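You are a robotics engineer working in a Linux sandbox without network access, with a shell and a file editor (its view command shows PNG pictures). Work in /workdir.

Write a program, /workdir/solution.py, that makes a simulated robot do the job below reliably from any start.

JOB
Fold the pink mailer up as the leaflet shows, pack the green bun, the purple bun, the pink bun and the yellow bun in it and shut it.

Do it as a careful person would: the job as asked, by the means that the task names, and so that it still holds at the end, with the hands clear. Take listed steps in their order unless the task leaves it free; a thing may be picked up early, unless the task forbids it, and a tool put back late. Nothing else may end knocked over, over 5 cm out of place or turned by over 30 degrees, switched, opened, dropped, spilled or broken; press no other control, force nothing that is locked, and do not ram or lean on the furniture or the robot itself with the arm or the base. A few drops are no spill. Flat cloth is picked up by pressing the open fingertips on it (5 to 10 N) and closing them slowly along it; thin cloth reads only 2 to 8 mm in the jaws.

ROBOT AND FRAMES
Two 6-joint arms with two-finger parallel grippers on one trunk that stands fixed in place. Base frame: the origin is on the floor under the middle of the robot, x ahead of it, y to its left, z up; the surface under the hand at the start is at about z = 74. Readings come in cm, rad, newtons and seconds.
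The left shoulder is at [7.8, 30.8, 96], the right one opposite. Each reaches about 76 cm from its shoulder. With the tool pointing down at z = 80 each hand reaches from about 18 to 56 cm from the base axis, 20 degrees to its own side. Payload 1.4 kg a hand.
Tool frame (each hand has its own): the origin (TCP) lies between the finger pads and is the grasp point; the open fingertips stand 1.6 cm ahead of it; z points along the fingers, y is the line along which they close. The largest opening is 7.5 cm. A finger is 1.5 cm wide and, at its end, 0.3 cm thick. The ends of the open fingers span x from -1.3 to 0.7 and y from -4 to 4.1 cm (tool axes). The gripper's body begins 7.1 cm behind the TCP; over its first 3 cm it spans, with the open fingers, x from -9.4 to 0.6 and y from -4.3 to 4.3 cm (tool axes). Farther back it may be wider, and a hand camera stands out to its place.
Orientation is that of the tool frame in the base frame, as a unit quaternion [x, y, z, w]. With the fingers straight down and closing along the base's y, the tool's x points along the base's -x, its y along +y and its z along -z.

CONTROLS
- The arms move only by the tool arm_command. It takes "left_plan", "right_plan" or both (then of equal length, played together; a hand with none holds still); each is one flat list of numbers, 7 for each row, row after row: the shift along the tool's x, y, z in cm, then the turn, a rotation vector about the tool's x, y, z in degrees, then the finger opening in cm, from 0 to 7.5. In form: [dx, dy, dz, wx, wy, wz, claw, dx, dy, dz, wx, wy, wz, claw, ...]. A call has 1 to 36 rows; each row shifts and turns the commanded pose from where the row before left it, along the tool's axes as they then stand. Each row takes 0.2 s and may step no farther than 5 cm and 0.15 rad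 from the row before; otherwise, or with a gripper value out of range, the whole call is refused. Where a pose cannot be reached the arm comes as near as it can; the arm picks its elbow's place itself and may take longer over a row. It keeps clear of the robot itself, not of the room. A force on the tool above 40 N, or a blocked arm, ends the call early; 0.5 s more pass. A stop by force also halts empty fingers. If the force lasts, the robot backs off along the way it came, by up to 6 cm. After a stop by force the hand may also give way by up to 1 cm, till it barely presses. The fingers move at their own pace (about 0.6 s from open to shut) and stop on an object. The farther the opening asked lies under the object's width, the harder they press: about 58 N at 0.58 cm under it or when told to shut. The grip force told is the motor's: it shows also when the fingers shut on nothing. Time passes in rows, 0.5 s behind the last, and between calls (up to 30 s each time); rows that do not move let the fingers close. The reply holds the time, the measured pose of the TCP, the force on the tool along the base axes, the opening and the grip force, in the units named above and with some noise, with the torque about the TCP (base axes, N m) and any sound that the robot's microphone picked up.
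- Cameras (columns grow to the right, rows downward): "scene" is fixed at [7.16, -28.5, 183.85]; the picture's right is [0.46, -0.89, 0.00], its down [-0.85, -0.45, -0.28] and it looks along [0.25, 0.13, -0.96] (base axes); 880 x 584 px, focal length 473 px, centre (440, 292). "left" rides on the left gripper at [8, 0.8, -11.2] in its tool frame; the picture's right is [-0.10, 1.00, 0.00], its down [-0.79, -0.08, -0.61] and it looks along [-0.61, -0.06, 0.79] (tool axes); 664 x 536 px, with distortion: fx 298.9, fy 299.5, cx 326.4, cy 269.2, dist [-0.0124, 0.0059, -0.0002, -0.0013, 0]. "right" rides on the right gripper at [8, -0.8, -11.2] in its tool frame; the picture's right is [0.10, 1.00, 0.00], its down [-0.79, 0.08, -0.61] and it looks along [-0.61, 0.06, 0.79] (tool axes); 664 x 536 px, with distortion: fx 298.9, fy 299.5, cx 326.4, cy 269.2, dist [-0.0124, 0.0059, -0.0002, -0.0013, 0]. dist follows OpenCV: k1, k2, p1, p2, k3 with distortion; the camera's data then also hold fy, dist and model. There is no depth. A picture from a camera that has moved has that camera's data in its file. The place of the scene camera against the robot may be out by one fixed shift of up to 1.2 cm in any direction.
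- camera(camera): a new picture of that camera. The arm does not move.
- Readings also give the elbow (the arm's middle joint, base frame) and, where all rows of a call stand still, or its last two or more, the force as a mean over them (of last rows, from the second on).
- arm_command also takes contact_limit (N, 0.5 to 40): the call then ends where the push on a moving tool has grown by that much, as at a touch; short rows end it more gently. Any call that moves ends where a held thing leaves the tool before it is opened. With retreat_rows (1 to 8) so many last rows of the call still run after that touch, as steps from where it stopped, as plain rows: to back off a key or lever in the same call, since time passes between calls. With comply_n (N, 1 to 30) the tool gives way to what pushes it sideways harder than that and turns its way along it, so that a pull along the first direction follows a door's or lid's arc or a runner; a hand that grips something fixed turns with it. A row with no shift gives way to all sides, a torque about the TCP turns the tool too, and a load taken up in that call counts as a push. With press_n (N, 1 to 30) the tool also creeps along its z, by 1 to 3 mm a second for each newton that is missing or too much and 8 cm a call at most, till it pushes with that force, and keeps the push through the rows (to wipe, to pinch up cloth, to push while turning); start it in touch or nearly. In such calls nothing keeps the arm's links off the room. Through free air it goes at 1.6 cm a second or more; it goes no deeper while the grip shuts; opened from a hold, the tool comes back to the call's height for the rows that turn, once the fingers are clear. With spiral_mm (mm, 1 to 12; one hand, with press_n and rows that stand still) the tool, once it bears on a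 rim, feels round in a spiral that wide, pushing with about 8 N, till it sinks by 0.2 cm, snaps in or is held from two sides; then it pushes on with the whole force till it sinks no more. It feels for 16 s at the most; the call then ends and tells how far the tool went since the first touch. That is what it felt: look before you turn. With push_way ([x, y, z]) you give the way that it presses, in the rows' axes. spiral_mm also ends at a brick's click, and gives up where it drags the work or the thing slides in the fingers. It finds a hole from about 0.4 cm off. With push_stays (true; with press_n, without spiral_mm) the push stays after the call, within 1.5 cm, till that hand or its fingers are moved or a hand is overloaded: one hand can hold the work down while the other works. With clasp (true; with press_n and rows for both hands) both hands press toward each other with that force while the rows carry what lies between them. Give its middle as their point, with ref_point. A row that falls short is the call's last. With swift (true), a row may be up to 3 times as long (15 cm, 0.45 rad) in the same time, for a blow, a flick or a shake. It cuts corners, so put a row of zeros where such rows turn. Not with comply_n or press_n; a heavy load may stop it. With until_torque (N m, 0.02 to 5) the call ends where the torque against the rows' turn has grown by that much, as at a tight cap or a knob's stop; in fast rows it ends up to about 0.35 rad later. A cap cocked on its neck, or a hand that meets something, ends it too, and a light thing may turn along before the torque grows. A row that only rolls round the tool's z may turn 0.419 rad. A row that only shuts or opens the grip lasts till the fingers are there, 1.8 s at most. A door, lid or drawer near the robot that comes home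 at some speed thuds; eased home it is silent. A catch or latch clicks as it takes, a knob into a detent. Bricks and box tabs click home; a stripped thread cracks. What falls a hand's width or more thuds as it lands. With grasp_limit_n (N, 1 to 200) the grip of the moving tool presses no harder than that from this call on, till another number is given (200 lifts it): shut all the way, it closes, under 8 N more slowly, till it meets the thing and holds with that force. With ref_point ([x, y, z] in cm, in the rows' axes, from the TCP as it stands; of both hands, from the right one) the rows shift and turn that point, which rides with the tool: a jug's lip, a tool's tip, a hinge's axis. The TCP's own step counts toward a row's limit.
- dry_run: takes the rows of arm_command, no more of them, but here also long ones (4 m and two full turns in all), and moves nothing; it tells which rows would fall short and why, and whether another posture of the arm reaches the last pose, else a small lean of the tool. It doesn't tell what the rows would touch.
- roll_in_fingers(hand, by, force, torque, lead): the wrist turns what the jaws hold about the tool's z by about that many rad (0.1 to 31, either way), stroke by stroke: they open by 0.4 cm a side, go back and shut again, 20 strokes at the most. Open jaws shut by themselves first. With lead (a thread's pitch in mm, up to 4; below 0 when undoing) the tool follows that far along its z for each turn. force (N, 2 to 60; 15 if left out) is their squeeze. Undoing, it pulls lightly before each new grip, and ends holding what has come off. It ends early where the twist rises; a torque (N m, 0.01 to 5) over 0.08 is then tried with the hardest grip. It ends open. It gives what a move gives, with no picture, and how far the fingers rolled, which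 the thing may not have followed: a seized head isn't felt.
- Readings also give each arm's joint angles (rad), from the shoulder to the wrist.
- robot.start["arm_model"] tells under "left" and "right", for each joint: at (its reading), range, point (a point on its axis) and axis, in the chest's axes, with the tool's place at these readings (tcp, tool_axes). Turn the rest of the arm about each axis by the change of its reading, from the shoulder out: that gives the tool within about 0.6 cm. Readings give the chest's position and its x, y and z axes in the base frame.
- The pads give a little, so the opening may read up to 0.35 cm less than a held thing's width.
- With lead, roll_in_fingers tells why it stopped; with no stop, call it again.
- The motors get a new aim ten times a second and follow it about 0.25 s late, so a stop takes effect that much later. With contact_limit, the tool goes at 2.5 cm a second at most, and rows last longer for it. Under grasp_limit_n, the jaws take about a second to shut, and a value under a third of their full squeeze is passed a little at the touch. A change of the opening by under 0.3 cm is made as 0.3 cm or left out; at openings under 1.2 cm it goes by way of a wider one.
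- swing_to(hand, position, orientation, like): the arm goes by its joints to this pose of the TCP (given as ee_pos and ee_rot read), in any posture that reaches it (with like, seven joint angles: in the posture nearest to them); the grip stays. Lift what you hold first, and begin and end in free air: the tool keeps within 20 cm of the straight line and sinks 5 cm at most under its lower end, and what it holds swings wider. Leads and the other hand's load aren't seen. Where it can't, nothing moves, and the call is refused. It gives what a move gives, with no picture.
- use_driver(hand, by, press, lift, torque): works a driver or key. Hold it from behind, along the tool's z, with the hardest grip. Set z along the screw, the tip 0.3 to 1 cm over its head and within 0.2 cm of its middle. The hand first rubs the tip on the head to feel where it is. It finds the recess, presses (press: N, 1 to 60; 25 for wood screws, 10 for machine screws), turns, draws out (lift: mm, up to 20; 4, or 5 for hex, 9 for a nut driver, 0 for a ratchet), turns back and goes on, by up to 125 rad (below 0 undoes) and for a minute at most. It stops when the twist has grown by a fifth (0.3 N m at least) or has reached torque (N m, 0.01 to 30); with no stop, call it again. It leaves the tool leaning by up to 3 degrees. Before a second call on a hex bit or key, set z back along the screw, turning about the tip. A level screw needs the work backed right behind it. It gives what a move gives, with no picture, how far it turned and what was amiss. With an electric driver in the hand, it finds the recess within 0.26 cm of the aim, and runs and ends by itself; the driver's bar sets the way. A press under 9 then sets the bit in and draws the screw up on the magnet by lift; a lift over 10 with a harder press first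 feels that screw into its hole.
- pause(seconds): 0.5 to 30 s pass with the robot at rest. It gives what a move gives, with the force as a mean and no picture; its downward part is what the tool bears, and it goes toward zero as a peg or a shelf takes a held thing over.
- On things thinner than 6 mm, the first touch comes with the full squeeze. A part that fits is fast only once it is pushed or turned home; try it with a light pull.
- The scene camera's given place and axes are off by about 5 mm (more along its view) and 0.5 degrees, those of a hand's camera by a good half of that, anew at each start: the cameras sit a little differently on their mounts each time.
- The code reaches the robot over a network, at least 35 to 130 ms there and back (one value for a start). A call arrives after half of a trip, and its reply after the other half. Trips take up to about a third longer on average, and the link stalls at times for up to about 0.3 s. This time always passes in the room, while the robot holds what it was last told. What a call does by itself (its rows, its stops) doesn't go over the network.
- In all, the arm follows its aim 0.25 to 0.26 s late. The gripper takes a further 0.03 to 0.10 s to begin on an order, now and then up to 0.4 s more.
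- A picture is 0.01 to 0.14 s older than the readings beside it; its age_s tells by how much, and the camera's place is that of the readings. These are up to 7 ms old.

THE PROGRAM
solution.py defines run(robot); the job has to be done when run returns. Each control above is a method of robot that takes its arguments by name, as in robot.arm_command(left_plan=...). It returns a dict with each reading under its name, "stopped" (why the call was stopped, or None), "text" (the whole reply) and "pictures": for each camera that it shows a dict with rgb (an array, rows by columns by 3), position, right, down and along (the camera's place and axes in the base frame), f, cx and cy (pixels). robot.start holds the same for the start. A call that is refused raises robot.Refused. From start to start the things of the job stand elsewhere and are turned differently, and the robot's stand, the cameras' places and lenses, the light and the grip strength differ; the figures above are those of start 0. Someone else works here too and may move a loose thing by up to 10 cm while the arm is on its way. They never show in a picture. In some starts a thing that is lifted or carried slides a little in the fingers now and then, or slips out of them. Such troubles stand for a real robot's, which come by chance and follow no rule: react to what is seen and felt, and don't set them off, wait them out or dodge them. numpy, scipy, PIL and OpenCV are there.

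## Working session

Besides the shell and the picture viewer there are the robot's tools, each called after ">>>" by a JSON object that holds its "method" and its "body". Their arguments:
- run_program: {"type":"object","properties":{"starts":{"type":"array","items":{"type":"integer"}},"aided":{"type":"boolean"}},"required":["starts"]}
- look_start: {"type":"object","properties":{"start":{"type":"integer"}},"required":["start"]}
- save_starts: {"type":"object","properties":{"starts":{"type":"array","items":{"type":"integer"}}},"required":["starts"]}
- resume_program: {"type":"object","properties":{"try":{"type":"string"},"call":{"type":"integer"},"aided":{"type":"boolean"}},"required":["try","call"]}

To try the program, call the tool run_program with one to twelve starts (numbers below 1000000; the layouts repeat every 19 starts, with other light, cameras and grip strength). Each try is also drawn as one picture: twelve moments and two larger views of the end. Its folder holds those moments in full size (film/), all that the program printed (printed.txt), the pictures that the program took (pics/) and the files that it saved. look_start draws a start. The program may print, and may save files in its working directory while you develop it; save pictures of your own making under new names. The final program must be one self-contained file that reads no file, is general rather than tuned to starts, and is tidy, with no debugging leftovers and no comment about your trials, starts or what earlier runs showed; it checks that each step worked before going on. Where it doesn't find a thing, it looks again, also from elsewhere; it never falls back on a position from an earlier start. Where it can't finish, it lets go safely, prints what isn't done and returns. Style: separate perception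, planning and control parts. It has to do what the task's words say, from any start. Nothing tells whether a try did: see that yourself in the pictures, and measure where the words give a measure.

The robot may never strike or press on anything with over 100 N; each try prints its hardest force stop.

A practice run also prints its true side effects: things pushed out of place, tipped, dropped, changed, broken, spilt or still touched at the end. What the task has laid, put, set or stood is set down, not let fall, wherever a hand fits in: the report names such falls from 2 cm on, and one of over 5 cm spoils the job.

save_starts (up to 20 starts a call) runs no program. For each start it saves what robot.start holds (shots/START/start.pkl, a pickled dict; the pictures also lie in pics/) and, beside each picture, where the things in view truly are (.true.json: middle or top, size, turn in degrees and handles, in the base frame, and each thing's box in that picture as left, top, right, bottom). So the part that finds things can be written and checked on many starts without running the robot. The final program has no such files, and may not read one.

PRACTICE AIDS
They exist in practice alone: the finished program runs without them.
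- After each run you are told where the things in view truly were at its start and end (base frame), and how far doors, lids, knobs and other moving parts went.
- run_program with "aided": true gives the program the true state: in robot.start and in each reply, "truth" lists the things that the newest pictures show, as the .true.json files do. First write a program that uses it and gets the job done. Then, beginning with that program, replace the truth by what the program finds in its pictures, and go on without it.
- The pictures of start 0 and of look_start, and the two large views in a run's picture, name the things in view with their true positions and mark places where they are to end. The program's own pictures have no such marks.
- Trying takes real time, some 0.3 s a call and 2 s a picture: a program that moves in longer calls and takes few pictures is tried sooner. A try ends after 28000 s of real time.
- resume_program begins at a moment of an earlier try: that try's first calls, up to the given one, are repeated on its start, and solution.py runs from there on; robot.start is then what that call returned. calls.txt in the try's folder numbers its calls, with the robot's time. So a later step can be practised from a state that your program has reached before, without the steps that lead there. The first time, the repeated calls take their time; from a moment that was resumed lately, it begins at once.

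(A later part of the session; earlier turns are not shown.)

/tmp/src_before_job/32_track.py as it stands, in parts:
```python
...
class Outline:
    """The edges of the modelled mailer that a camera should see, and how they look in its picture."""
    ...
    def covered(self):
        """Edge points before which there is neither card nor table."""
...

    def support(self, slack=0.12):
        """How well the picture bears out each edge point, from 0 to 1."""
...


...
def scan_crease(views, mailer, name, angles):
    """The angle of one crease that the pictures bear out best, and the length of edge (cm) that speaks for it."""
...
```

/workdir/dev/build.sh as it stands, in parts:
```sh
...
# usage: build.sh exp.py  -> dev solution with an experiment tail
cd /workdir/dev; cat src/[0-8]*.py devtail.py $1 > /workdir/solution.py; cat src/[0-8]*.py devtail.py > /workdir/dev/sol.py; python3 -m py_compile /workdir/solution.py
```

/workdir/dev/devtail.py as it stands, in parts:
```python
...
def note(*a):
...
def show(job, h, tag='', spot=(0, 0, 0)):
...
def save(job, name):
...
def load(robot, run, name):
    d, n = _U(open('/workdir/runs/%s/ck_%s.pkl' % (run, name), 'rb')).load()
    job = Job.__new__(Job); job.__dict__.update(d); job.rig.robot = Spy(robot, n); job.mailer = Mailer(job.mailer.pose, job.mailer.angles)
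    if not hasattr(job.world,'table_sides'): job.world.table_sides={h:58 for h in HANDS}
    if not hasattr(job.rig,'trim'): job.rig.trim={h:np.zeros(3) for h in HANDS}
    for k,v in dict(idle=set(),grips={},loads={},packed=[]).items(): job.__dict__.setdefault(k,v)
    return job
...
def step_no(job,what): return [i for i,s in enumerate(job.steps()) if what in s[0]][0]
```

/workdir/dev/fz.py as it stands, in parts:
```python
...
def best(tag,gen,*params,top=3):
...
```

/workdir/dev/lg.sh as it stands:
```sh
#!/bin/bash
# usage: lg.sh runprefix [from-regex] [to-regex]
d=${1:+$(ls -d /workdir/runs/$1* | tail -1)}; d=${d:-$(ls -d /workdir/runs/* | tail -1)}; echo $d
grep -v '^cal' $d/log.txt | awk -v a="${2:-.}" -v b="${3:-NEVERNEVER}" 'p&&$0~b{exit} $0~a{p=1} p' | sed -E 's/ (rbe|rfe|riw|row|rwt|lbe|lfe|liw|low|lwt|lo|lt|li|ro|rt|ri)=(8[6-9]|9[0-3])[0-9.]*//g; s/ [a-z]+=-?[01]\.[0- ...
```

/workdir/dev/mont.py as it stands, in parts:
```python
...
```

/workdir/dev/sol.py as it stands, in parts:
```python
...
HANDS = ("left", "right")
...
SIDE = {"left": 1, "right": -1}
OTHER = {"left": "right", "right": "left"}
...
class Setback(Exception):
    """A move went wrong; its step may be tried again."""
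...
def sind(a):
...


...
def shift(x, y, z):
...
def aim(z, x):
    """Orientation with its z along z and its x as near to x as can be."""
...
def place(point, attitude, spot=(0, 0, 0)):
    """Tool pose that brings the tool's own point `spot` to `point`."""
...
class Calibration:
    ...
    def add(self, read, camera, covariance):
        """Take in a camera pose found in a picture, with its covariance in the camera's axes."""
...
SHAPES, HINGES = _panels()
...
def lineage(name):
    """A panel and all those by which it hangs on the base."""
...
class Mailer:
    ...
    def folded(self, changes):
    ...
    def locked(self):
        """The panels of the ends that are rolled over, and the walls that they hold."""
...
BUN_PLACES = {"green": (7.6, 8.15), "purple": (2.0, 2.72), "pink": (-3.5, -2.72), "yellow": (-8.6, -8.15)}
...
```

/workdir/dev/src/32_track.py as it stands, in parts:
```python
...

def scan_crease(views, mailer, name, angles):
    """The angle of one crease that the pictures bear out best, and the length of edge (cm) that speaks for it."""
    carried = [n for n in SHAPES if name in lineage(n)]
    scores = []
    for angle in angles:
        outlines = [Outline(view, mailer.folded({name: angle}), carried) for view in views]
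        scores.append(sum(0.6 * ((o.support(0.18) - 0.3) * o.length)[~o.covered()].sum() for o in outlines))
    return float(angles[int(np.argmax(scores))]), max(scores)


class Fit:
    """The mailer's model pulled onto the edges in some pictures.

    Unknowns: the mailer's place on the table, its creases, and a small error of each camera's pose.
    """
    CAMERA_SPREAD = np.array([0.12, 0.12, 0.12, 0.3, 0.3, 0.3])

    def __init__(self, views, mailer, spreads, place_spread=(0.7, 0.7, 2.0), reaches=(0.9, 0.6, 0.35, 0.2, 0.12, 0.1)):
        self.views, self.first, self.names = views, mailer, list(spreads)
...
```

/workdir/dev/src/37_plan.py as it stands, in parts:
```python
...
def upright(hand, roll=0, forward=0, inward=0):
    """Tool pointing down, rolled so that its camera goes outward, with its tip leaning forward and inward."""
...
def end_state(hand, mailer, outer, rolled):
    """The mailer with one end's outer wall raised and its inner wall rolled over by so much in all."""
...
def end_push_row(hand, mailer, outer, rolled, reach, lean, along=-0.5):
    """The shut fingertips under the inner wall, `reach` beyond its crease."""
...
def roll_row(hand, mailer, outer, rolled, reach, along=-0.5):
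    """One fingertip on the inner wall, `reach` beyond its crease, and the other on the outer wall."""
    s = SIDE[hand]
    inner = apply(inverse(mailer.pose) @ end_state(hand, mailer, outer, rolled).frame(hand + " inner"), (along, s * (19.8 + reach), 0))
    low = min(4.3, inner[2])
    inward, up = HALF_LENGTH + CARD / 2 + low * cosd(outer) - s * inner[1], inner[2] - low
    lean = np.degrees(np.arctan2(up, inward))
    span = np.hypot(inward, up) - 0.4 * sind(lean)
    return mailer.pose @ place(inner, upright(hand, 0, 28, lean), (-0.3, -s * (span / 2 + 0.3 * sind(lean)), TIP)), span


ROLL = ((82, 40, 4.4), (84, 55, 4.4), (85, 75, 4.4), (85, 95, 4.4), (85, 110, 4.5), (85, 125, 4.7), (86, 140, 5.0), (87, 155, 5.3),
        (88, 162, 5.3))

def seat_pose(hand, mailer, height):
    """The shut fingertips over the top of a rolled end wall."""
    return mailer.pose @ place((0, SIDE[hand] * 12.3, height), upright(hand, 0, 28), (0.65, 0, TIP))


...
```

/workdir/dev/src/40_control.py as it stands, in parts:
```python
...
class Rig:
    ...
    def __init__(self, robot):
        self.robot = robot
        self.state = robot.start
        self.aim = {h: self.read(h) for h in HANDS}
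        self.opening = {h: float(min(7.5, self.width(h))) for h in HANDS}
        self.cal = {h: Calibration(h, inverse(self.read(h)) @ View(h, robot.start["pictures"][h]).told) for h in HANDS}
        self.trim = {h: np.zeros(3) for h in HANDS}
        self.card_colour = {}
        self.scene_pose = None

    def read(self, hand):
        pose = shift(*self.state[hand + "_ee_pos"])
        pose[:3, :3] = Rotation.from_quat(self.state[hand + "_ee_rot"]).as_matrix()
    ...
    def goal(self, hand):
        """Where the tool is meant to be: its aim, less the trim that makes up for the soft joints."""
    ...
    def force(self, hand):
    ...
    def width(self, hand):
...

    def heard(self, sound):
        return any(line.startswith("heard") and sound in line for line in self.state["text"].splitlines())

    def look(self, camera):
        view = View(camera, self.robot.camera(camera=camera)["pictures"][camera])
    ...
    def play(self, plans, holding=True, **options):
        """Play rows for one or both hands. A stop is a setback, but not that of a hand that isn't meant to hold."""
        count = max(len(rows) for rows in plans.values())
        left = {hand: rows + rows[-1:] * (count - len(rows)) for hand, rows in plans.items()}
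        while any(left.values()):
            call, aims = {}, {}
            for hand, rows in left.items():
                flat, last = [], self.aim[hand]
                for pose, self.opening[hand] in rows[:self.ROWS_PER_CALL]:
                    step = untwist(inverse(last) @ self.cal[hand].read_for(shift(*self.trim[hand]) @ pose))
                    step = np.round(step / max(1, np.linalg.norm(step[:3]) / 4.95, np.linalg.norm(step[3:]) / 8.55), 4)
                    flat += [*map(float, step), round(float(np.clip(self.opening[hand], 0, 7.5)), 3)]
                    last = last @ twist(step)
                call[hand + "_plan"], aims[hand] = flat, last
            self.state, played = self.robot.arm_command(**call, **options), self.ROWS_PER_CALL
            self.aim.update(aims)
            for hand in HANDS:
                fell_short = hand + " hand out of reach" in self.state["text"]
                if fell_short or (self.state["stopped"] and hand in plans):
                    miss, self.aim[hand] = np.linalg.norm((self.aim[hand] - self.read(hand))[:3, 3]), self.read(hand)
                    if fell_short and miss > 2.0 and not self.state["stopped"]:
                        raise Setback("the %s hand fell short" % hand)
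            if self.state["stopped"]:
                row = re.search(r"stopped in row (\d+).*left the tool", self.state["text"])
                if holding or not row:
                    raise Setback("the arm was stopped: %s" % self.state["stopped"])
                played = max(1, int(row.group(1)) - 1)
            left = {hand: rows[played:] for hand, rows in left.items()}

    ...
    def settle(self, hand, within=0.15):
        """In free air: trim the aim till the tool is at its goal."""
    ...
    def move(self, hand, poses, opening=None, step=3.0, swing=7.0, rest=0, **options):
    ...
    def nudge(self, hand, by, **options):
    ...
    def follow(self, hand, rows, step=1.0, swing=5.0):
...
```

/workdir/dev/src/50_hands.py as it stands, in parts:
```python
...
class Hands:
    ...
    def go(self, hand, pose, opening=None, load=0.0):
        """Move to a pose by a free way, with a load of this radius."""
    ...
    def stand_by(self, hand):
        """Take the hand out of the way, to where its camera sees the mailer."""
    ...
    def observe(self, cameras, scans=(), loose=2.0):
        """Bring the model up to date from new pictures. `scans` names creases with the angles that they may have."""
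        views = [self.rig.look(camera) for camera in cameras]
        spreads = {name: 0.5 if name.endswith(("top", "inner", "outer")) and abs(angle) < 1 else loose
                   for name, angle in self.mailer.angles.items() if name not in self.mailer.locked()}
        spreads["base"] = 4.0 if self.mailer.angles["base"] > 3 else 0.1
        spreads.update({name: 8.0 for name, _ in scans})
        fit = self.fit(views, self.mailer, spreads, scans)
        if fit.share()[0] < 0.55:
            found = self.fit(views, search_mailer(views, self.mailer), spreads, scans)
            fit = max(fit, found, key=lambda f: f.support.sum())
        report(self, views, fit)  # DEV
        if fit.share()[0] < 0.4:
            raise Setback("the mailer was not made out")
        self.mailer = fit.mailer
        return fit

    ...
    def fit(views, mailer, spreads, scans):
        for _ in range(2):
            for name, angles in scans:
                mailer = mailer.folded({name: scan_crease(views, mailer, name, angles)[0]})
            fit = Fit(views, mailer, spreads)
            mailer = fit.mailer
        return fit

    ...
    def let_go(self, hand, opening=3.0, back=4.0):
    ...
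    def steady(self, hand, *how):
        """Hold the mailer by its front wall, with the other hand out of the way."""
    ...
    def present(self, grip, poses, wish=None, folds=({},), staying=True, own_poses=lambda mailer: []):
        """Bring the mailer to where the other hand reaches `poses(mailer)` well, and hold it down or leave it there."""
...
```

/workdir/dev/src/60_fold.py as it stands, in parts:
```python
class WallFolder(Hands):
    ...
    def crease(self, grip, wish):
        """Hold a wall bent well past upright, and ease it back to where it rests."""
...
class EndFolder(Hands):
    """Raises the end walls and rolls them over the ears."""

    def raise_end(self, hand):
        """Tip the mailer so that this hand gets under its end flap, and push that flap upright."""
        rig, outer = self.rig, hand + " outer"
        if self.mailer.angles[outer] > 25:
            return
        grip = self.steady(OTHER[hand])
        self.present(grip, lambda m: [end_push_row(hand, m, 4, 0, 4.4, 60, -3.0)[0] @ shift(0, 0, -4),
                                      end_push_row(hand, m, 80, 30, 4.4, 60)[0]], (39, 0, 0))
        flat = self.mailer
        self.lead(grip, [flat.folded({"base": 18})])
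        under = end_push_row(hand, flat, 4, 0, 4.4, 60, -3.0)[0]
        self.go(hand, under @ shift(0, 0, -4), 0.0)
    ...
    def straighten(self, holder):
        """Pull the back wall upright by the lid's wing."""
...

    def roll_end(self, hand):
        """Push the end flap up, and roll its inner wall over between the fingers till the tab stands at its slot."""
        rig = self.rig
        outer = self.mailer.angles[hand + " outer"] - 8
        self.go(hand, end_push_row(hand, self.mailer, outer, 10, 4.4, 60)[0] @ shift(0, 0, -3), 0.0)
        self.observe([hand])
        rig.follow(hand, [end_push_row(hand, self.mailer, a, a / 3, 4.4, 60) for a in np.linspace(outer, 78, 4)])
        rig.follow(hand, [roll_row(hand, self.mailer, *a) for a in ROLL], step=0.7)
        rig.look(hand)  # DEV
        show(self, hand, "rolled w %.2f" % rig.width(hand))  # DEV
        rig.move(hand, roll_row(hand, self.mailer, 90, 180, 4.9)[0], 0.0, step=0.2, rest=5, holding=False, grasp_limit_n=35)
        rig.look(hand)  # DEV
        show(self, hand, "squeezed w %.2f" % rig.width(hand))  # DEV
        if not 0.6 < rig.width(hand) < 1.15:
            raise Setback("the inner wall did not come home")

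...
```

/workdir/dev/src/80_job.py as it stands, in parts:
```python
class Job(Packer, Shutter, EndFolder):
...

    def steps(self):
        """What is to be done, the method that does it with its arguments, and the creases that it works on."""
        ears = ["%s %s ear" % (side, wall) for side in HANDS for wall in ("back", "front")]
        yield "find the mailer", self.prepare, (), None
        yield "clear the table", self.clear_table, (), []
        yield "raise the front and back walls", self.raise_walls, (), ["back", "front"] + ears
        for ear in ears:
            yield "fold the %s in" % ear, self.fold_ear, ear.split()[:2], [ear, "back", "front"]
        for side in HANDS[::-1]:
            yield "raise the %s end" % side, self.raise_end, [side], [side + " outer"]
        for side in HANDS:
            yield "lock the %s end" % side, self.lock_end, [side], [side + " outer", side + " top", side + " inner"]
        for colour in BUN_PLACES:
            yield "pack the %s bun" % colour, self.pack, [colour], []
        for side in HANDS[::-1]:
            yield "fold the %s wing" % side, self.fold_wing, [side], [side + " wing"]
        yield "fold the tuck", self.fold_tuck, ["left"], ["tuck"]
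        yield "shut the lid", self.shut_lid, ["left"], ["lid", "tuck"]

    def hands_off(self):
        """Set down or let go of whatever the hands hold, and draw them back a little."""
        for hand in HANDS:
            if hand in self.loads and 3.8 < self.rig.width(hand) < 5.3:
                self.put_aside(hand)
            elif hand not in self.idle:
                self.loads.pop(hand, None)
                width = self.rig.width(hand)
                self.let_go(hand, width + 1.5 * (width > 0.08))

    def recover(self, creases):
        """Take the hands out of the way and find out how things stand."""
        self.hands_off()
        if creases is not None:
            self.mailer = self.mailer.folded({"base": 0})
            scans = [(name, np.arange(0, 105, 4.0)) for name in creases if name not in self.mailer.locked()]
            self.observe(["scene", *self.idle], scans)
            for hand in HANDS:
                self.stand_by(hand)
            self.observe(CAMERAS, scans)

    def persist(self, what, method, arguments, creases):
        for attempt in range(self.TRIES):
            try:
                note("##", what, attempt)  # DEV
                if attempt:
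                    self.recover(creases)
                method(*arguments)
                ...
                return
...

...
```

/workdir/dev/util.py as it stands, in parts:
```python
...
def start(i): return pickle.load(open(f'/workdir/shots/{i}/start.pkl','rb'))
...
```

```bash
cd /workdir/dev; W=200 ./lg.sh 067_start8 "## raise the right" | head -60
```

```text
/workdir/runs/067_start8
## raise the right end 0
t409 #268 led w 0.23 l p -5.1 9.5 4.9 e 0.18 0.16 -0.18 F 0 0 -2 | (39.6 -0.1 2) bw=68.3 fw=87.2
stand [39  0  0] [40.  0.  0.] 1.50
t411 #269 led w 0.23 l p -5.3 9.4 5.0 e 0.04 0.07 -0.16 F -2 -0 -0 | (41.2 -0.5 1 tilt1) bw=68.4 fw=87.0
t412 #270 led w 0.23 l p -5.2 9.3 4.8 e 0.13 0.02 0.08 F 0 -0 7 | (41.3 -0.5 1) bw=68.4 fw=87.8
t413 #271 led w 0.23 l p -3.3 9.5 8.1 e -0.01 0.18 0.02 F -1 1 -0 | (41.5 -0.5 1 tilt19) bw=68.5 fw=87.0
t416 #273 see r 41.35 0.68 0.4 moved [ 1.45  0.7  -0.28] share 0.40/183 b=16 f=85 b=63 rbe=85 rw=-3 | (41.5 -0.5 1 tilt19) bw=68.5 fw=87.0
XX Setback('the mailer was not made out') raise_end:2010 observe:1716
## raise the right end 1
t420 #276 see s 39.76 -0.09 0.7 moved [-0.16 -0.06  0.12] share 0.67/211 f=87 b=67 rbe=85 | (41.1 -0.5 1) bw=70.1 fw=82.1
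t426 #281 see lrs 39.62 -0.21 0.6 moved [-0.14 -0.12 -0.18] share 0.62/897 f=84 b=68 rbe=84 | (41.1 -0.5 1) rbe=83.8
t429 #283 see l 39.92 0.01 0.7 moved [0.3  0.21 0.13] share 0.57/133 f=82 b=69 rbe=84 | (41.1 -0.5 1) bw=70.1 fw=82.1
t433 #285 pinch 0.23 l p -5.7 9.2 5.1 e 0.06 -0.10 0.06 F -0 1 0 | (41.1 -0.5 1) bw=70.1 fw=82.3
t434 #286 led w 0.23 l p -5.2 9.1 5.1 e 0.12 -0.20 0.02 F -1 -0 -0 | (41.2 -0.6 1) bw=70.2 fw=87.1
stand [39  0  0] [40.  0.  0.] 1.50
t435 #287 led w 0.23 l p -5.2 9.1 5.2 e 0.08 -0.21 0.03 F -2 0 0 | (41.3 -0.6 1) bw=70.2 fw=87.2
t436 #288 led w 0.23 l p -5.2 9.1 5.0 e 0.14 -0.17 0.27 F -1 -1 12 | (41.3 -0.6 1) bw=70.2 fw=87.7
t437 #289 led w 0.23 l p -3.2 9.1 7.9 e 0.08 -0.18 -0.15 F -2 2 2 | (41.7 -0.7 1 tilt16) bw=70.3 fw=89.2
t440 #291 see r 41.30 0.31 1.4 moved [1.3  0.29 1.01] share 0.48/186 b=12 f=88 b=62 rfe=94 rw=-3 | (41.6 -0.7 1 tilt16) bw=70.3 fw=89.2
t445 #294 led w 0.23 l p -4.9 9.1 5.0 e 0.42 -0.25 0.29 F 1 -1 11 | (41.9 -0.6 1) bw=70.3 fw=87.2 riw=6.6 row=13.7 rwt=7.3
t445 #294 under r p -4.2 -25.0 3.9 e -0.17 -0.11 -0.20 F 0 -1 -1 | (41.9 -0.6 1) bw=70.3 fw=87.2 riw=6.6 row=13.7 rwt=7.3
t455 #298 see r 40.44 -0.33 1.5 moved [ 0.45 -0.34  1.17] share 0.64/270 f=88 b=69 rbe=85 ro=40 | (41.9 -0.5 2) bw=70.3 fw=86.8
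== checkpoint raise_right_end call 298 t 455.60 (41.9 -0.5 2) bw=70.3 fw=86.8
## raise the left end 0
t456 #299 led w 0.23 l p -5.1 9.3 5.0 e 0.19 -0.04 0.00 F -0 2 4 | (42.0 -0.6 2) bw=70.3 fw=87.5
t462 #303 see r 40.97 -0.30 1.6 moved [0.52 0.02 0.06] share 0.61/120 f=82 b=70 rbe=85 ro=40 | (42.3 -0.7 2) bw=70.6 fw=82.1 rbe=83.8 row=40.4
t466 #306 pinch 0.23 r p -5.7 -9.2 4.9 e 0.15 0.08 -0.09 F -0 1 3 | (42.3 -0.7 2) bw=70.6 fw=81.6 rbe=83.8 row=40.4
t467 #307 led w 0.23 r p -5.2 -9.2 5.0 e 0.14 0.09 -0.07 F -2 -1 1 | (42.3 -0.6 2) bw=70.6 fw=87.0 rbe=83.8 row=40.4
stand [39  0  0] [40.  0.  0.] 1.50
t469 #308 led w 0.23 r p -4.9 -9.1 5.0 e 0.41 0.18 -0.10 F -1 -0 -0 | (41.7 -0.4 1) bw=70.6 fw=87.0 rbe=83.8 row=40.4
t470 #309 led w 0.23 r p -5.2 -9.2 4.9 e 0.17 0.10 0.17 F -2 -3 7 | (41.7 -0.3 1) bw=70.6 fw=87.5 rbe=83.8 row=40.4
t471 #310 led w 0.23 r p -3.1 -9.1 8.0 e 0.20 0.20 -0.05 F -1 -2 0 | (42.1 0.0 1 tilt18) bw=70.6 fw=87.9 rbe=83.8 row=40.3
t474 #312 see l 41.88 -0.46 0.2 moved [ 1.68 -0.59 -0.22] share 0.32/184 b=14 f=85 b=65 l=3 rbe=85 ro=37 | (42.1 0.0 1 tilt18) bw=70.6 fw=87.9 rbe=83.8 row=40.3
XX Setback('the mailer was not made out') raise_end:2010 observe:1716
## raise the left end 1
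t479 #315 see s 40.26 0.22 0.5 moved [0.06 0.1  0.17] share 0.63/195 f=86 b=70 rbe=84 ro=40 | (41.8 -0.1 1) bw=71.9 fw=82.1 rbe=83.8 row=40.0
t484 #320 see lrs 40.24 0.29 0.5 moved [-0.01  0.06 -0.05] share 0.60/874 f=85 b=70 rbe=83 ro=40 | (41.8 -0.1 1) rbe=83.8 row=40.0
t488 #322 see r 40.47 0.28 0.6 moved [ 0.23 -0.01  0.1 ] share 0.60/120 f=82 b=71 rbe=85 ro=39 | (41.8 -0.1 1) bw=71.9 fw=82.1 rbe=83.8 row=40.0
t492 #325 pinch 0.20 r p -5.9 -9.3 4.9 e -0.02 -0.02 -0.13 F -0 -0 0 | (41.6 0.0 1) bw=71.9 fw=81.4 rbe=83.8 row=39.9
t493 #326 led w 0.20 r p -5.3 -9.2 5.0 e 0.07 0.06 -0.01 F -1 -1 0 | (41.8 0.1 1 tilt1) bw=72.0 fw=86.3 rbe=83.8 row=39.9
stand [39  0  0] [40.  0.  0.] 1.50
t494 #327 led w 0.20 r p -5.1 -9.2 4.9 e 0.20 0.10 -0.20 F 1 1 1 | (41.4 -0.2 1) bw=71.9 fw=87.1 rbe=83.8 row=39.9
t495 #328 led w 0.20 r p -5.3 -9.2 4.8 e 0.02 0.06 0.08 F -0 -1 6 | (41.4 -0.2 1) bw=71.9 fw=87.1 rbe=83.8 row=39.9
t497 #329 led w 0.20 r p -3.2 -9.3 7.9 e 0.05 -0.01 -0.10 F -1 -1 0 | (41.8 0.0 1 tilt18) bw=71.8 fw=87.3 rbe=83.8 row=39.9
t500 #331 see l 41.41 -0.27 0.6 moved [ 1.34 -0.37  0.07] share 0.34/181 b=16 f=85 b=67 t=-3 rbe=85 ro=37 | (41.8 0.0 1 tilt18) bw=71.8 fw=87.4 rbe=83.8 row=39.9
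XX Setback('the mailer was not made out') raise_end:2010 observe:1716
## raise the left end 2
t504 #334 see s 40.03 0.22 0.5 moved [-0.03  0.14 -0.03] share 0.63/196 f=85 b=71 rbe=84 ro=40 | (41.5 -0.1 1) bw=73.1 fw=82.1 rbe=83.8 row=39.6
t510 #339 see lrs 39.94 0.24 0.5 moved [-0.09  0.03 -0.02] share 0.60/876 f=85 b=72 rbe=83 ro=39 | (41.5 -0.1 1) rbe=83.8 row=39.6
t513 #341 see r 40.16 0.27 0.6 moved [0.21 0.03 0.18] share 0.59/121 f=82 b=72 rbe=85 ro=39 | (41.5 -0.1 1) bw=73.1 fw=82.1 rbe=83.8 row=39.6
t517 #344 pinch 0.23 r p -5.7 -9.3 5.0 e 0.15 0.03 -0.01 F -0 -0 1 | (41.5 -0.1 1) bw=73.1 fw=81.8 rbe=83.8 row=39.5
t518 #345 led w 0.23 r p -5.1 -9.3 5.2 e 0.18 0.03 0.11 F -1 -1 0 | (41.6 -0.1 1 tilt1) bw=73.1 fw=86.6 rbe=83.8 row=39.5
stand [39  0  0] [40.  0.  0.] 1.50
t520 #346 led w 0.23 r p -4.9 -9.1 5.1 e 0.39 0.18 -0.01 F 1 1 -0 | (41.5 -0.2 1) bw=73.1 fw=87.1 rbe=83.8 row=39.5
t520 #347 led w 0.23 r p -5.2 -9.3 5.0 e 0.15 0.02 0.24 F -1 -1 6 | (41.5 -0.2 1) bw=73.1 fw=87.5 rbe=83.8 row=39.5
t522 #348 led w 0.23 r p -3.2 -9.2 8.1 e 0.09 0.05 0.08 F -2 -0 0 | (41.9 -0.1 1 tilt18) bw=73.0 fw=87.7 rbe=83.8 row=39.5
t525 #350 see l 41.65 -0.49 0.3 moved [ 1.51 -0.7  -0.21] share 0.32/185 b=15 f=84 b=67 l=3 t=-3 rbe=85 ro=37 | (41.9 -0.1 1 tilt18) bw=73.0 fw=87.7 rbe=83.8 row=39.5
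XX Setback('the mailer was not made out') raise_end:2010 observe:1716
## raise the left end 3
```

```bash
cd /workdir/dev; python3 mont.py m 2 1.0 ../runs/067_start8/fit_273_right.jpg ../runs/067_start8/fit_312_left.jpg; for s in 10 0 13; do W=150 ./lg.sh 067_start$s "## raise the right" "## lock" | grep " see .*tilt1[0-9]"; done
```

```text
t390 #256 see r 41.30 0.75 0.1 moved [ 1.15  0.64 -0.02] share 0.43/182 b=14 f=87 b=62 rw=-4 | (42.1 -0.2 0 tilt18) bw=68.8 fw=88.0
t423 #276 see l 41.24 -1.85 0.7 moved [ 0.96 -0.08 -0.06] share 0.45/186 b=15 f=87 b=66 ro=37 | (42.2 -1.7 1 tilt17) bw=69.6 fw=88.3 row=39.6
t360 #235 see r 41.56 0.82 -0.5 moved [ 1.6   0.71 -0.82] share 0.46/186 b=14 f=89 b=63 l=3 t=-4 rw=-4 | (41.6 0.8 0 tilt17) bw=68.3 fw=88.6
t392 #255 see l 41.10 0.05 0.4 moved [ 1.09 -0.04 -0.02] share 0.46/164 b=18 f=85 b=67 ro=36 | (41.8 1.2 0 tilt19) bw=68.8 fw=86.8 row=38.9
t393 #263 see r 40.65 -0.16 0.3 moved [ 0.68 -0.29 -0.18] share 0.54/161 b=17 f=86 b=66 | (40.6 -1.6 0 tilt18) bw=68.2 fw=87.6
t426 #283 see l 40.70 -0.02 0.6 moved [ 0.66 -0.1  -0.06] share 0.52/171 b=17 f=85 b=65 ro=37 | (40.5 -1.2 1 tilt19) bw=68.9 fw=86.6 row=39.9
```

View /workdir/pics/m.png

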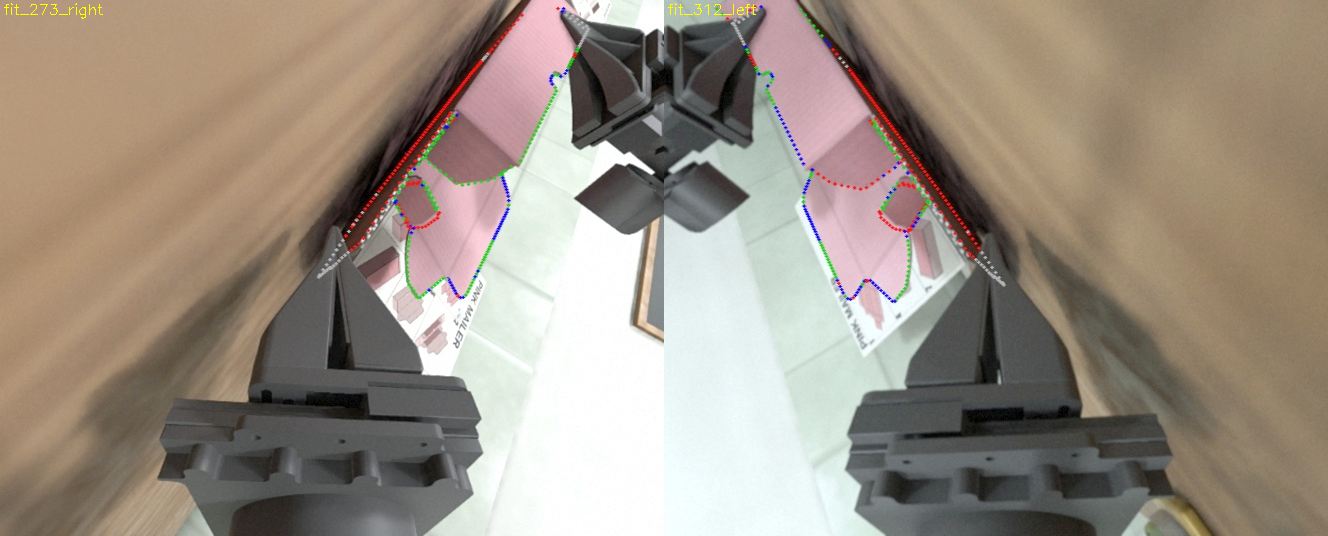

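```bash
cd /workdir/dev; cp -r src /tmp/src_067; grep -n "np.arange" src/50_hands.py src/60_fold.py src/7*.py src/80_job.py | grep -v "for " ; grep -n "scan" fake.py | head; cat fake.py
```

```text
src/60_fold.py:32:        self.observe([hand], [(ear, np.arange(0, 40, 2.0))])
src/60_fold.py:69:        self.take(second, scans=[("back", np.arange(45, 66, 3.0))])
src/60_fold.py:102:        self.take(grip, bend=[("base", -4), ("front", 14)], scans=[("base", np.arange(14, 30, 2.0))], cameras=["scene"])
src/60_fold.py:126:            self.observe(CAMERAS, [("back", np.arange(50, 100, 3.0)), ("front", np.arange(50, 100, 3.0))])
src/60_fold.py:154:        self.observe([hand], [(flap, np.arange(10, 112, 3.0))])
src/60_fold.py:178:        self.observe([hand], [("base", np.arange(10, 24, 2.0))])
src/60_fold.py:188:        self.observe([hand], [(outer, np.arange(0, 62, 3.0))])
src/60_fold.py:201:        self.observe([grip.hand], [("back", np.arange(66, 93, 2.0))])
src/75_shut.py:24:            self.observe([hand, "scene"], [("tuck", np.arange(0, 70, 3.0))])
src/75_shut.py:67:            self.observe(CAMERAS, [("lid", np.arange(30, 95, 3.0))])
36:def fobserve(self,cameras,scans=(),**k):
37:    for n,a in scans:
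"""Ideal kinematic stand-in for the robot: finds planning failures without the simulator."""
import sys, pickle, types, traceback
import sol
from sol import *
import util
LAY=pickle.load(open('/workdir/dev/layouts.pkl','rb'))
LOG=[]
def fnote(*a): LOG.append(' '.join('%.2f'%x if isinstance(x,float) else str(x) for x in a))
sol.note=fnote; sol.show=lambda *a,**k:None; sol.save=lambda job,name:fnote('==',name,'t %.0f'%job.rig.robot.t); sol.report=lambda *a:None; sol.buntruth=lambda *a:None
class Fake:
    Refused=RuntimeError
    def __init__(s,i):
        s.start=util.start(i%19); s.st=dict(s.start); s.t=0; s.n=0; s.pose={}
        for h in HANDS:
            p=shift(*s.st[h+'_ee_pos']); p[:3,:3]=Rotation.from_quat(s.st[h+'_ee_rot']).as_matrix(); s.pose[h]=p
    def arm_command(s,**k):
        for h in HANDS:
            if h+'_plan' not in k: continue
            R=np.reshape(k[h+'_plan'],(-1,7)); worst=99
            for r in R:
                if np.linalg.norm(r[:3])>5 or (np.linalg.norm(r[3:6])>8.59) or not 0<=r[6]<=7.5: fnote('!! bad row',r)
                s.pose[h]=s.pose[h]@twist(r); worst=min(worst,joint_margin(arm_joints(h,s.pose[h])))
            if worst<2: fnote('!! joint margin',h,worst,[f.name for f in traceback.extract_stack()[-7:-2]])
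            s.st[h+'_ee_pos']=s.pose[h][:3,3]; s.st[h+'_ee_rot']=Rotation.from_matrix(s.pose[h][:3,:3]).as_quat(); s.st[h+'_width']=max(R[-1,6],{3.5:4.8,35:0.85}.get(k.get('grasp_limit_n'),0.2) if 'grasp_limit_n' in k or R[-1,6]>0 or s.st[h+'_width']!=4.8 else 4.8)
        s.t+=0.2*len(R)+0.6; s.n+=1; s.st['stopped']=None; s.st['text']='heard: click'; return dict(s.st)
    def pause(s,seconds): s.t+=seconds; return dict(s.st)
def make(i,buns=True):
    job=Job(Fake(i)); box,leaf,edge=LAY[i%19]
    for c in job.rig.cal.values(): c.x[:]=0
    job.mailer=Mailer(box if np.ndim(box)==2 else on_table(*box)); job.world.leaflet=leaflet_dots(leaf); job.world.table_edge=edge
    if buns:
        for n,t in util.truth(i%19).items():
            if n.endswith(' bun') and 'goal' not in n: job.world.buns[n.split()[0]]=on_table(t['centre'][0],t['centre'][1],t['yaw'])
    job.rig.play({h: job.rig.rows(h, parked(h), 7.5, step=4) for h in HANDS})
    return job
def fobserve(self,cameras,scans=(),**k):
    for n,a in scans:
        if n.endswith('back ear') and max(a)<40: self.mailer=self.mailer.folded({n:13})
    self.rig.robot.pics=getattr(self.rig.robot,'pics',0)+len(cameras)
Hands.observe=fobserve
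Packer.sight_bun=lambda s,h,c:None
Rig.look=lambda s,c:None
Rig.touch_down=lambda s,h,p:(s.move(h,p),0.0)[1]
def attempt(i,f,buns=False,verbose=False):
    LOG.clear(); t=time.time(); job=make(i,buns)
    try: f(job); res='ok'
    except Exception as e: res='FAIL '+repr(e)+' '+' '.join(x.name for x in traceback.extract_tb(e.__traceback__)[2:]); 
    low=[]; last=None
    for l in LOG:
        if l.startswith('##'): last=l
        if l.startswith(('!!','no way','XX')) or (l.startswith(('stand','best pose','scoop')) and float(l.split()[-1])<0.3) or (l.startswith(('pick','siding')) and float(l.split()[2])<0.2):
            low+=[(last+' ' if last else '')+l]; last=None
    print(i,res,'t %.0f calls %d cpu %.0f'%(job.rig.robot.t,job.rig.robot.n,time.time()-t))
    for l in (LOG if verbose else low): print('    ',l[:230])
    return job

if __name__=='__main__':
    Job.TRIES=1
    for i in sys.argv[1:]:
        attempt(int(i.rstrip('v')),lambda job:job.run(1),True,i.endswith('v')); sys.stdout.flush()
```

```bash
cd /workdir/dev; python3 - <<'EOF'
import re
def sub(path, a, b, n=1):
    s=open(path).read(); assert s.count(a)>=1, (path,a); open(path,'w').write(s.replace(a,b) if n==0 else s.replace(a,b,n))
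# scans as lists of states
s=open('src/32_track.py').read()
a=s.index('def scan_crease'); b=s.index('class Fit:')
s=s[:a]+'''def scan_of(name, low, high, step=3.0):
    """The angles to try for one crease."""
    return [{name: float(angle)} for angle in np.arange(low, high + 0.1, step)]


def scan_of_end(side):
    """The states in which an end may rest after it has been rolled over more or less."""
    rolls = ((0, 0), (20, 5), (45, 10), (50, 35), (45, 60), (36, 73))
    states = [(outer, *roll) for outer in range(30, 70, 6) for roll in rolls] + [(89, 90, 90)]
    return [dict(zip((side + " outer", side + " top", side + " inner"), state)) for state in states]


def best_of_scan(views, mailer, scan):
    """The mailer in that state of the scan which the pictures bear out best."""
    carried = [name for name in SHAPES if set(scan[0]) & set(lineage(name))]

    def score(state):
        outlines = [Outline(view, state, carried) for view in views]
        return sum(((o.support(0.18) - 0.3) * o.length)[~o.covered()].sum() for o in outlines)

    return max(map(mailer.folded, scan), key=score)


'''+s[b:]
open('src/32_track.py','w').write(s)
sub('src/50_hands.py','''"""Bring the model up to date from new pictures. `scans` names creases with the angles that they may have."""''','''"""Bring the model up to date from new pictures, trying the states of each scan."""''')
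sub('src/50_hands.py','spreads.update({name: 8.0 for name, _ in scans})','spreads.update({name: 8.0 for scan in scans for name in scan[0]})')
sub('src/50_hands.py','''            for name, angles in scans:
                mailer = mailer.folded({name: scan_crease(views, mailer, name, angles)[0]})
''','''            for scan in scans:
                mailer = best_of_scan(views, mailer, scan)
''')
for f in ('src/60_fold.py','src/75_shut.py'):
    s=open(f).read()
    s=re.sub(r'\(("?[a-z]+"?), np\.arange\((\d+), (\d+), (\d)\.0\)\)', lambda m: 'scan_of(%s, %s, %d%s)'%(m[1],m[2],int(m[2])+(int(m[3])-1-int(m[2]))//int(m[4])*int(m[4]), '' if m[4]=='3' else ', '+m[4]), s)
    open(f,'w').write(s)
sub('src/60_fold.py','''        self.observe([hand], [scan_of("base", 10, 22, 2)])
''','')
sub('src/37_plan.py','inner[2] - low\n','inner[2] - low * sind(outer)\n')
sub('src/37_plan.py','''def seat_pose(''','''def ears_pose(hand, mailer, height):
    """The fingers astride both ears of the hand's own end."""
    return mailer.pose @ place((-0.3, SIDE[hand] * 12.5, height), upright(hand, 0, 35))


def seat_pose(''')
s=open('src/60_fold.py').read()
a=s.index('    def roll_end(')
s=s[:a]+'''    def clamp_ears(self, hand):
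        """Take both ears of this end in one grip and draw them down, which holds the front and back walls upright."""
        rig = self.rig
        self.go(hand, ears_pose(hand, self.mailer, 3.4) @ shift(0, 0, -6), 3.6)
        self.observe([hand])
        rig.move(hand, [ears_pose(hand, self.mailer, 3.4) @ shift(0, 0, -back) for back in (6, 0)], step=1.5)
        rig.settle(hand)
        rig.move(hand, rig.goal(hand), 0.0, rest=6, grasp_limit_n=6)
        show(self, hand, "clamp w %.2f" % rig.width(hand))  # DEV
        rig.move(hand, ears_pose(hand, self.mailer, 1.8), step=0.3, holding=False)
        rig.move(hand, rig.goal(hand), 0.0, rest=3, holding=False, grasp_limit_n=200)
        rig.look(hand)  # DEV
        show(self, hand, "clamped w %.2f" % rig.width(hand))  # DEV
        if not 0.08 < rig.width(hand) < 0.7:
            raise Setback("the %s hand missed the ears" % hand)
        self.mailer = self.mailer.folded({"front": 89, "back": 86})

    def roll_end(self, hand):
        """Push the end flap up, and roll its inner wall over between the fingers till the tab stands at its slot."""
        rig, angles = self.rig, self.mailer.angles
        raising = np.linspace(min(angles[hand + " outer"] - 8, 78), 78, 4)
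        rolled = min(angles[hand + " top"] + angles[hand + " inner"], 165)

        def rows():
            if rolled < 70:
                first = [end_push_row(hand, self.mailer, a, max(a / 3, rolled - 5), 4.4, 60) for a in raising]
            else:
                first = [roll_row(hand, self.mailer, a, rolled - 15, 4.4) for a in raising]
            return first + [roll_row(hand, self.mailer, *row) for row in ROLL if row[1] > rolled - 15]

        self.go(hand, rows()[0][0] @ shift(0, 0, -3 - 3 * (rolled >= 70)), rows()[0][1])
        self.observe([hand])
        rig.follow(hand, rows()[:4])
        rig.follow(hand, rows()[4:], step=0.7)
        rig.look(hand)  # DEV
        show(self, hand, "rolled w %.2f" % rig.width(hand))  # DEV
        rig.move(hand, roll_row(hand, self.mailer, 90, 180, 4.9)[0], 0.0, step=0.2, rest=5, holding=False, grasp_limit_n=35)
        rig.look(hand)  # DEV
        show(self, hand, "squeezed w %.2f" % rig.width(hand))  # DEV
        if not 0.6 < rig.width(hand) < 1.15:
            raise Setback("the inner wall did not come home")

    def drag_tab_home(self, hand, opening):
        """Slide the fingers down the doubled wall, which draws its tab into the slot."""
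        rig, clicks = self.rig, self.rig.clicks
        top = shift(0, 0, 1.4) @ roll_row(hand, self.mailer, 90, 180, 4.9)[0]
        rig.play({hand: [(rig.goal(hand), 1.7)] * 2 + rig.rows(hand, top, 1.7, rest=1) + [(top, opening)] * 4}, holding=False, grasp_limit_n=200)
        free = rig.force(hand)[2]
        show(self, hand, "drag top w %.2f g %.0f" % (rig.width(hand), rig.state[hand + "_grasp_force"]))  # DEV
        for depth in (0.6, 0.9, *np.arange(1.1, 2.4, 0.2)):
            rig.move(hand, shift(0, 0, -depth) @ top, step=0.25, rest=1, holding=False)
            show(self, hand, "drag %.1f w %.2f g %.0f" % (depth, rig.width(hand), rig.state[hand + "_grasp_force"]))  # DEV
            if rig.clicks > clicks or rig.force(hand)[2] > min(33, free + 31):
                break

    def press_top(self, hand):
        """Press the rolled wall's top all the way down."""
        rig = self.rig
        self.let_go(hand, 2.2, 7)
        rig.move(hand, seat_pose(hand, self.mailer, 7.8), 0.0, rest=2, holding=False)
        rig.settle(hand)
        rig.move(hand, seat_pose(hand, self.mailer, 6.0), step=0.5, rest=1)
        rig.look(hand)  # DEV
        show(self, hand, "pressed")  # DEV
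        rig.nudge(hand, (0, 0, 3.5))

    def lock_end(self, hand):
        rig, other, first = self.rig, OTHER[hand], not self.locked_ends
        if hand in self.locked_ends:
            return
        grip = self.steady(other)
        if first and self.mailer.angles["back"] < 77:
            self.straighten(grip)
        self.present(grip, lambda m: [end_push_row(hand, m, 35, 10, 4.4, 60)[0] @ shift(0, 0, -4),
                                      roll_row(hand, m, 84, 55, 4.4)[0], roll_row(hand, m, 90, 180, 5)[0]],
                     (39, -2, 3), staying=not first, own_poses=lambda m: [ears_pose(other, m, z) for z in (2, 8) if first])
        if first:
            self.clamp_ears(other)
        save(self, "held_" + hand)  # DEV
        clicks = rig.clicks
        self.roll_end(hand)
        for opening in (0.86, 0.83, 0.88):
            if rig.clicks == clicks:
                self.drag_tab_home(hand, opening)
        if rig.clicks == clicks:
            raise Setback("the tab of the %s end did not click" % hand)
        self.mailer = end_state(hand, self.mailer, 90, 180)
        self.mailer = self.mailer.folded({name: 89 if name in ("front", "back") else 90 for name in self.mailer.locked()})
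        self.locked_ends.add(hand)
        self.press_top(hand)
        self.stand_by(hand)
        if first:
            self.let_go(other, 2.2, 7)
            self.stand_by(other)
        self.observe([hand, "scene"])


'''
s=s.replace('''    """Raises the end walls and rolls them over the ears."""
''','''    """Raises the end walls and rolls them over the ears."""

    def __init__(self, robot):
        super().__init__(robot)
        self.locked_ends = set()
''')
open('src/60_fold.py','w').write(s)
sub('src/40_control.py','''    def heard(self, sound):
        return any(line.startswith("heard") and sound in line for line in self.state["text"].splitlines())

''','')
sub('src/40_control.py','''        self.scene_pose = None

    def read''','''        self.scene_pose = None
        self.clicks = 0

    def read''')
sub('src/40_control.py','''            self.aim.update(aims)
''','''            self.aim.update(aims)
            self.clicks += len(re.findall(r"^heard.*click", self.state["text"], re.M))
''')
s=open('src/80_job.py').read()
a=s.index('    def steps('); b=s.index('    def hands_off')
s=s[:a]+'''    def steps(self):
        """What is to be done, the method that does it with its arguments, and the scans that tell how it stands after a setback."""
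        def scans(*names):
            return [scan_of(name, 0, 104, 4) for name in names]

        ears = ["%s %s ear" % (side, wall) for side in HANDS for wall in ("back", "front")]
        yield "find the mailer", self.prepare, (), None
        yield "clear the table", self.clear_table, (), []
        yield "raise the front and back walls", self.raise_walls, (), scans("back", "front", *ears)
        for ear in ears:
            yield "fold the %s in" % ear, self.fold_ear, ear.split()[:2], scans(ear, "back", "front")
        for side in HANDS[::-1]:
            yield "raise the %s end" % side, self.raise_end, [side], scans(side + " outer")
        for side in HANDS:
            yield "lock the %s end" % side, self.lock_end, [side], [scan_of_end(side)] + scans("back", "front") * (side == HANDS[0])
        for colour in BUN_PLACES:
            yield "pack the %s bun" % colour, self.pack, [colour], []
        for side in HANDS[::-1]:
            yield "fold the %s wing" % side, self.fold_wing, [side], scans(side + " wing")
        yield "fold the tuck", self.fold_tuck, ["left"], scans("tuck")
        yield "shut the lid", self.shut_lid, ["left"], scans("lid", "tuck")

'''+s[b:]
s=s.replace('def recover(self, creases):','def recover(self, scans):').replace('if creases is not None:','if scans is not None:').replace('''            scans = [(name, np.arange(0, 105, 4.0)) for name in creases if name not in self.mailer.locked()]
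''','').replace('arguments, creases):','arguments, scans):').replace('self.recover(creases)','self.recover(scans)')
open('src/80_job.py','w').write(s)
sub('devtail.py','dict(idle=set(),grips={},loads={},packed=[])','dict(idle=set(),grips={},loads={},packed=[],locked_ends=set())')
sub('devtail.py',"    return job\nTN","    job.rig.__dict__.setdefault('clicks',0)\n    return job\nTN")
sub('fake.py','''    for n,a in scans:
        if n.endswith('back ear') and max(a)<40: self.mailer=self.mailer.folded({n:13})''','''    for sc in scans:
        n=list(sc[0])[0]
        if n.endswith('back ear') and sc[-1][n]<40: self.mailer=self.mailer.folded({n:13})''')
EOF
grep -n scan_of src/6* src/7*; grep -n "HANDS =" src/*; cat > x1.py <<'EOF'
@guarded
def run(robot):
    import glob
    p=robot.start['left_ee_pos']
    for d in ('067_start10','067_start0','067_start13'):
        job=load(robot,d,'raise_left_end')
        if np.linalg.norm(job.rig.read('left')[:3,3]-p)<0.3: break
    note('from',d)
    job.run(step_no(job,'lock the left'))
EOF
. ./env.sh; ./build.sh x1.py; python3 fake.py 10
```

```text
src/60_fold.py:32:        self.observe([hand], [scan_of(ear, 0, 38, 2)])
src/60_fold.py:69:        self.take(second, scans=[scan_of("back", 45, 63)])
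src/60_fold.py:102:        self.take(grip, bend=[("base", -4), ("front", 14)], scans=[scan_of("base", 14, 28, 2)], cameras=["scene"])
src/60_fold.py:126:            self.observe(CAMERAS, [scan_of("back", 50, 98), scan_of("front", 50, 98)])
src/60_fold.py:154:        self.observe([hand], [scan_of(flap, 10, 109)])
src/60_fold.py:191:        self.observe([hand], [scan_of(outer, 0, 60)])
src/60_fold.py:204:        self.observe([grip.hand], [scan_of("back", 66, 92, 2)])
src/75_shut.py:24:            self.observe([hand, "scene"], [scan_of("tuck", 0, 69)])
src/75_shut.py:67:            self.observe(CAMERAS, [scan_of("lid", 30, 93)])
src/00_geometry.py:13:HANDS = ("left", "right")
10 ok t 707 calls 368 cpu 36
     ## raise the front and back walls 0 stand [36  8 10] [36.  8. 10.] 0.17
```

>>> {"method": "resume_program", "body": {"try": "067_start10", "call": 283, "aided": true}}

```text
start 10: the program ran to its end; ended at 931 s after 337 calls; force stops 0; side effects: none; picture: runs/068_start10/film.png
truly, at the start (base frame, cm): pink mailer middle [41.0, 1.7, 74.1], turned -106.0 degrees; green bun middle [75.7, 27.8, 76.0], turned 62.0 degrees; pink mailer inside top [41.4, 1.6, 74.3], turned -106.0 degrees; purple bun middle [49.6, 37.4, 76.0], turned -148.0 degrees; pink bun middle [64.3, -37.5, 76.0], turned -14.0 degrees; yellow bun middle [57.8, -24.8, 76.0], turned -115.0 degrees; pink mailer right front ear middle [29.1, -10.2, 74.1], turned to -0.0 degrees (shut 90.0, open 0.0); pink mailer right outer wall middle [36.6, -13.7, 74.1], turned to -0.0 degrees (shut 90.0, open 0.0); pink mailer right wall top middle [35.6, -17.0, 74.1], turned to -0.0 degrees (shut 90.0, open 0.0); pink mailer right inner wall middle [34.7, -20.3, 74.1],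 turned to -0.0 degrees (shut 90.0, open 0.0); pink mailer front wall middle [33.1, 4.0, 74.1], turned to 0.0 degrees (shut 90.0, open 0.0); pink mailer left front ear middle [37.3, 18.1, 74.1], turned to -0.0 degrees (shut 90.0, open 0.0); pink mailer right back ear middle [44.8, -14.7, 74.1], turned to 0.0 degrees (shut 90.0, open 0.0); pink mailer left outer wall middle [45.5, 17.1, 74.1], turned to -0.0 degrees (shut 90.0, open 0.0); pink mailer back wall middle [49.0, -0.6, 74.1], turned to -0.0 degrees (shut 90.0, open 0.0); pink mailer left wall top middle [46.4, 20.4, 74.1], turned to -0.0 degrees (shut 90.0, open 0.0)
truly, at the end (base frame, cm): pink mailer left wall top middle [31.7, 26.2, 80.4], turned to 93.1 degrees (shut 90.0, open 0.0); pink mailer left outer wall middle [31.7, 26.5, 77.3], turned to 89.6 degrees (shut 90.0, open 0.0); pink mailer left front ear middle [28.8, 26.3, 77.2], turned to 89.4 degrees (shut 90.0, open 0.0); pink mailer left lid wing middle [31.8, 25.3, 77.9], turned to 91.6 degrees (shut 90.0, open 0.0); pink mailer left inner wall middle [31.7, 25.8, 77.3], turned to 86.2 degrees (shut 90.0, open 0.0); pink mailer lid middle [31.5, 13.7, 80.2], turned to 91.4 degrees (shut 90.0, open 0.0); pink mailer front wall middle [26.2, 13.8, 77.3], turned to 89.2 degrees (shut 90.0, open 0.0); pink mailer tuck flap middle [26.5, 13.8, 77.2], turned to 88.2 degrees (shut 90.0, open 0.0); pink mailer back wall middle [36.5, 13.6, 77.3], turned to 91.2 degrees (shut 90.0, open 0.0); pink mailer right wall top middle [31.2, 1.2, 80.4], turned to 93.2 degrees (shut 90.0, open 0.0)
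truly, parts that move: pink mailer right front ear turns from 90 (shut) to 0 (open) degrees: -0 at the start, -11 to 153.5 on the way, 89.4 at the end; pink mailer right outer wall turns from 90 (shut) to 0 (open) degrees: -0 at the start, -0 to 90.4 on the way, 89.6 at the end; pink mailer right wall top turns from 90 (shut) to 0 (open) degrees: -0 at the start, -0 to 98.5 on the way, 93.2 at the end; pink mailer right inner wall turns from 90 (shut) to 0 (open) degrees: -0 at the start, -0 to 103.1 on the way, 86.2 at the end; pink mailer front wall turns from 90 (shut) to 0 (open) degrees: 0 at the start, 0 to 138.8 on the way, 89.2 at the end; pink mailer left front ear turns from 90 (shut) to 0 (open) degrees: -0 at the start, -6 to 153.1 on the way, 89.4 at the end; pink mailer right back ear turns from 90 (shut) to 0 (open) degrees: 0 at the start, 0 to 156.5 on the way, 89.4 at the end; pink mailer left outer wall turns from 90 (shut) to 0 (open) degrees: -0 at the start, -0 to 90.4 on the way, 89.6 at the end
could not lock the right end: the inner wall did not come home
could not fold the left wing: the crease of the left wing stands at only 47 degrees
```

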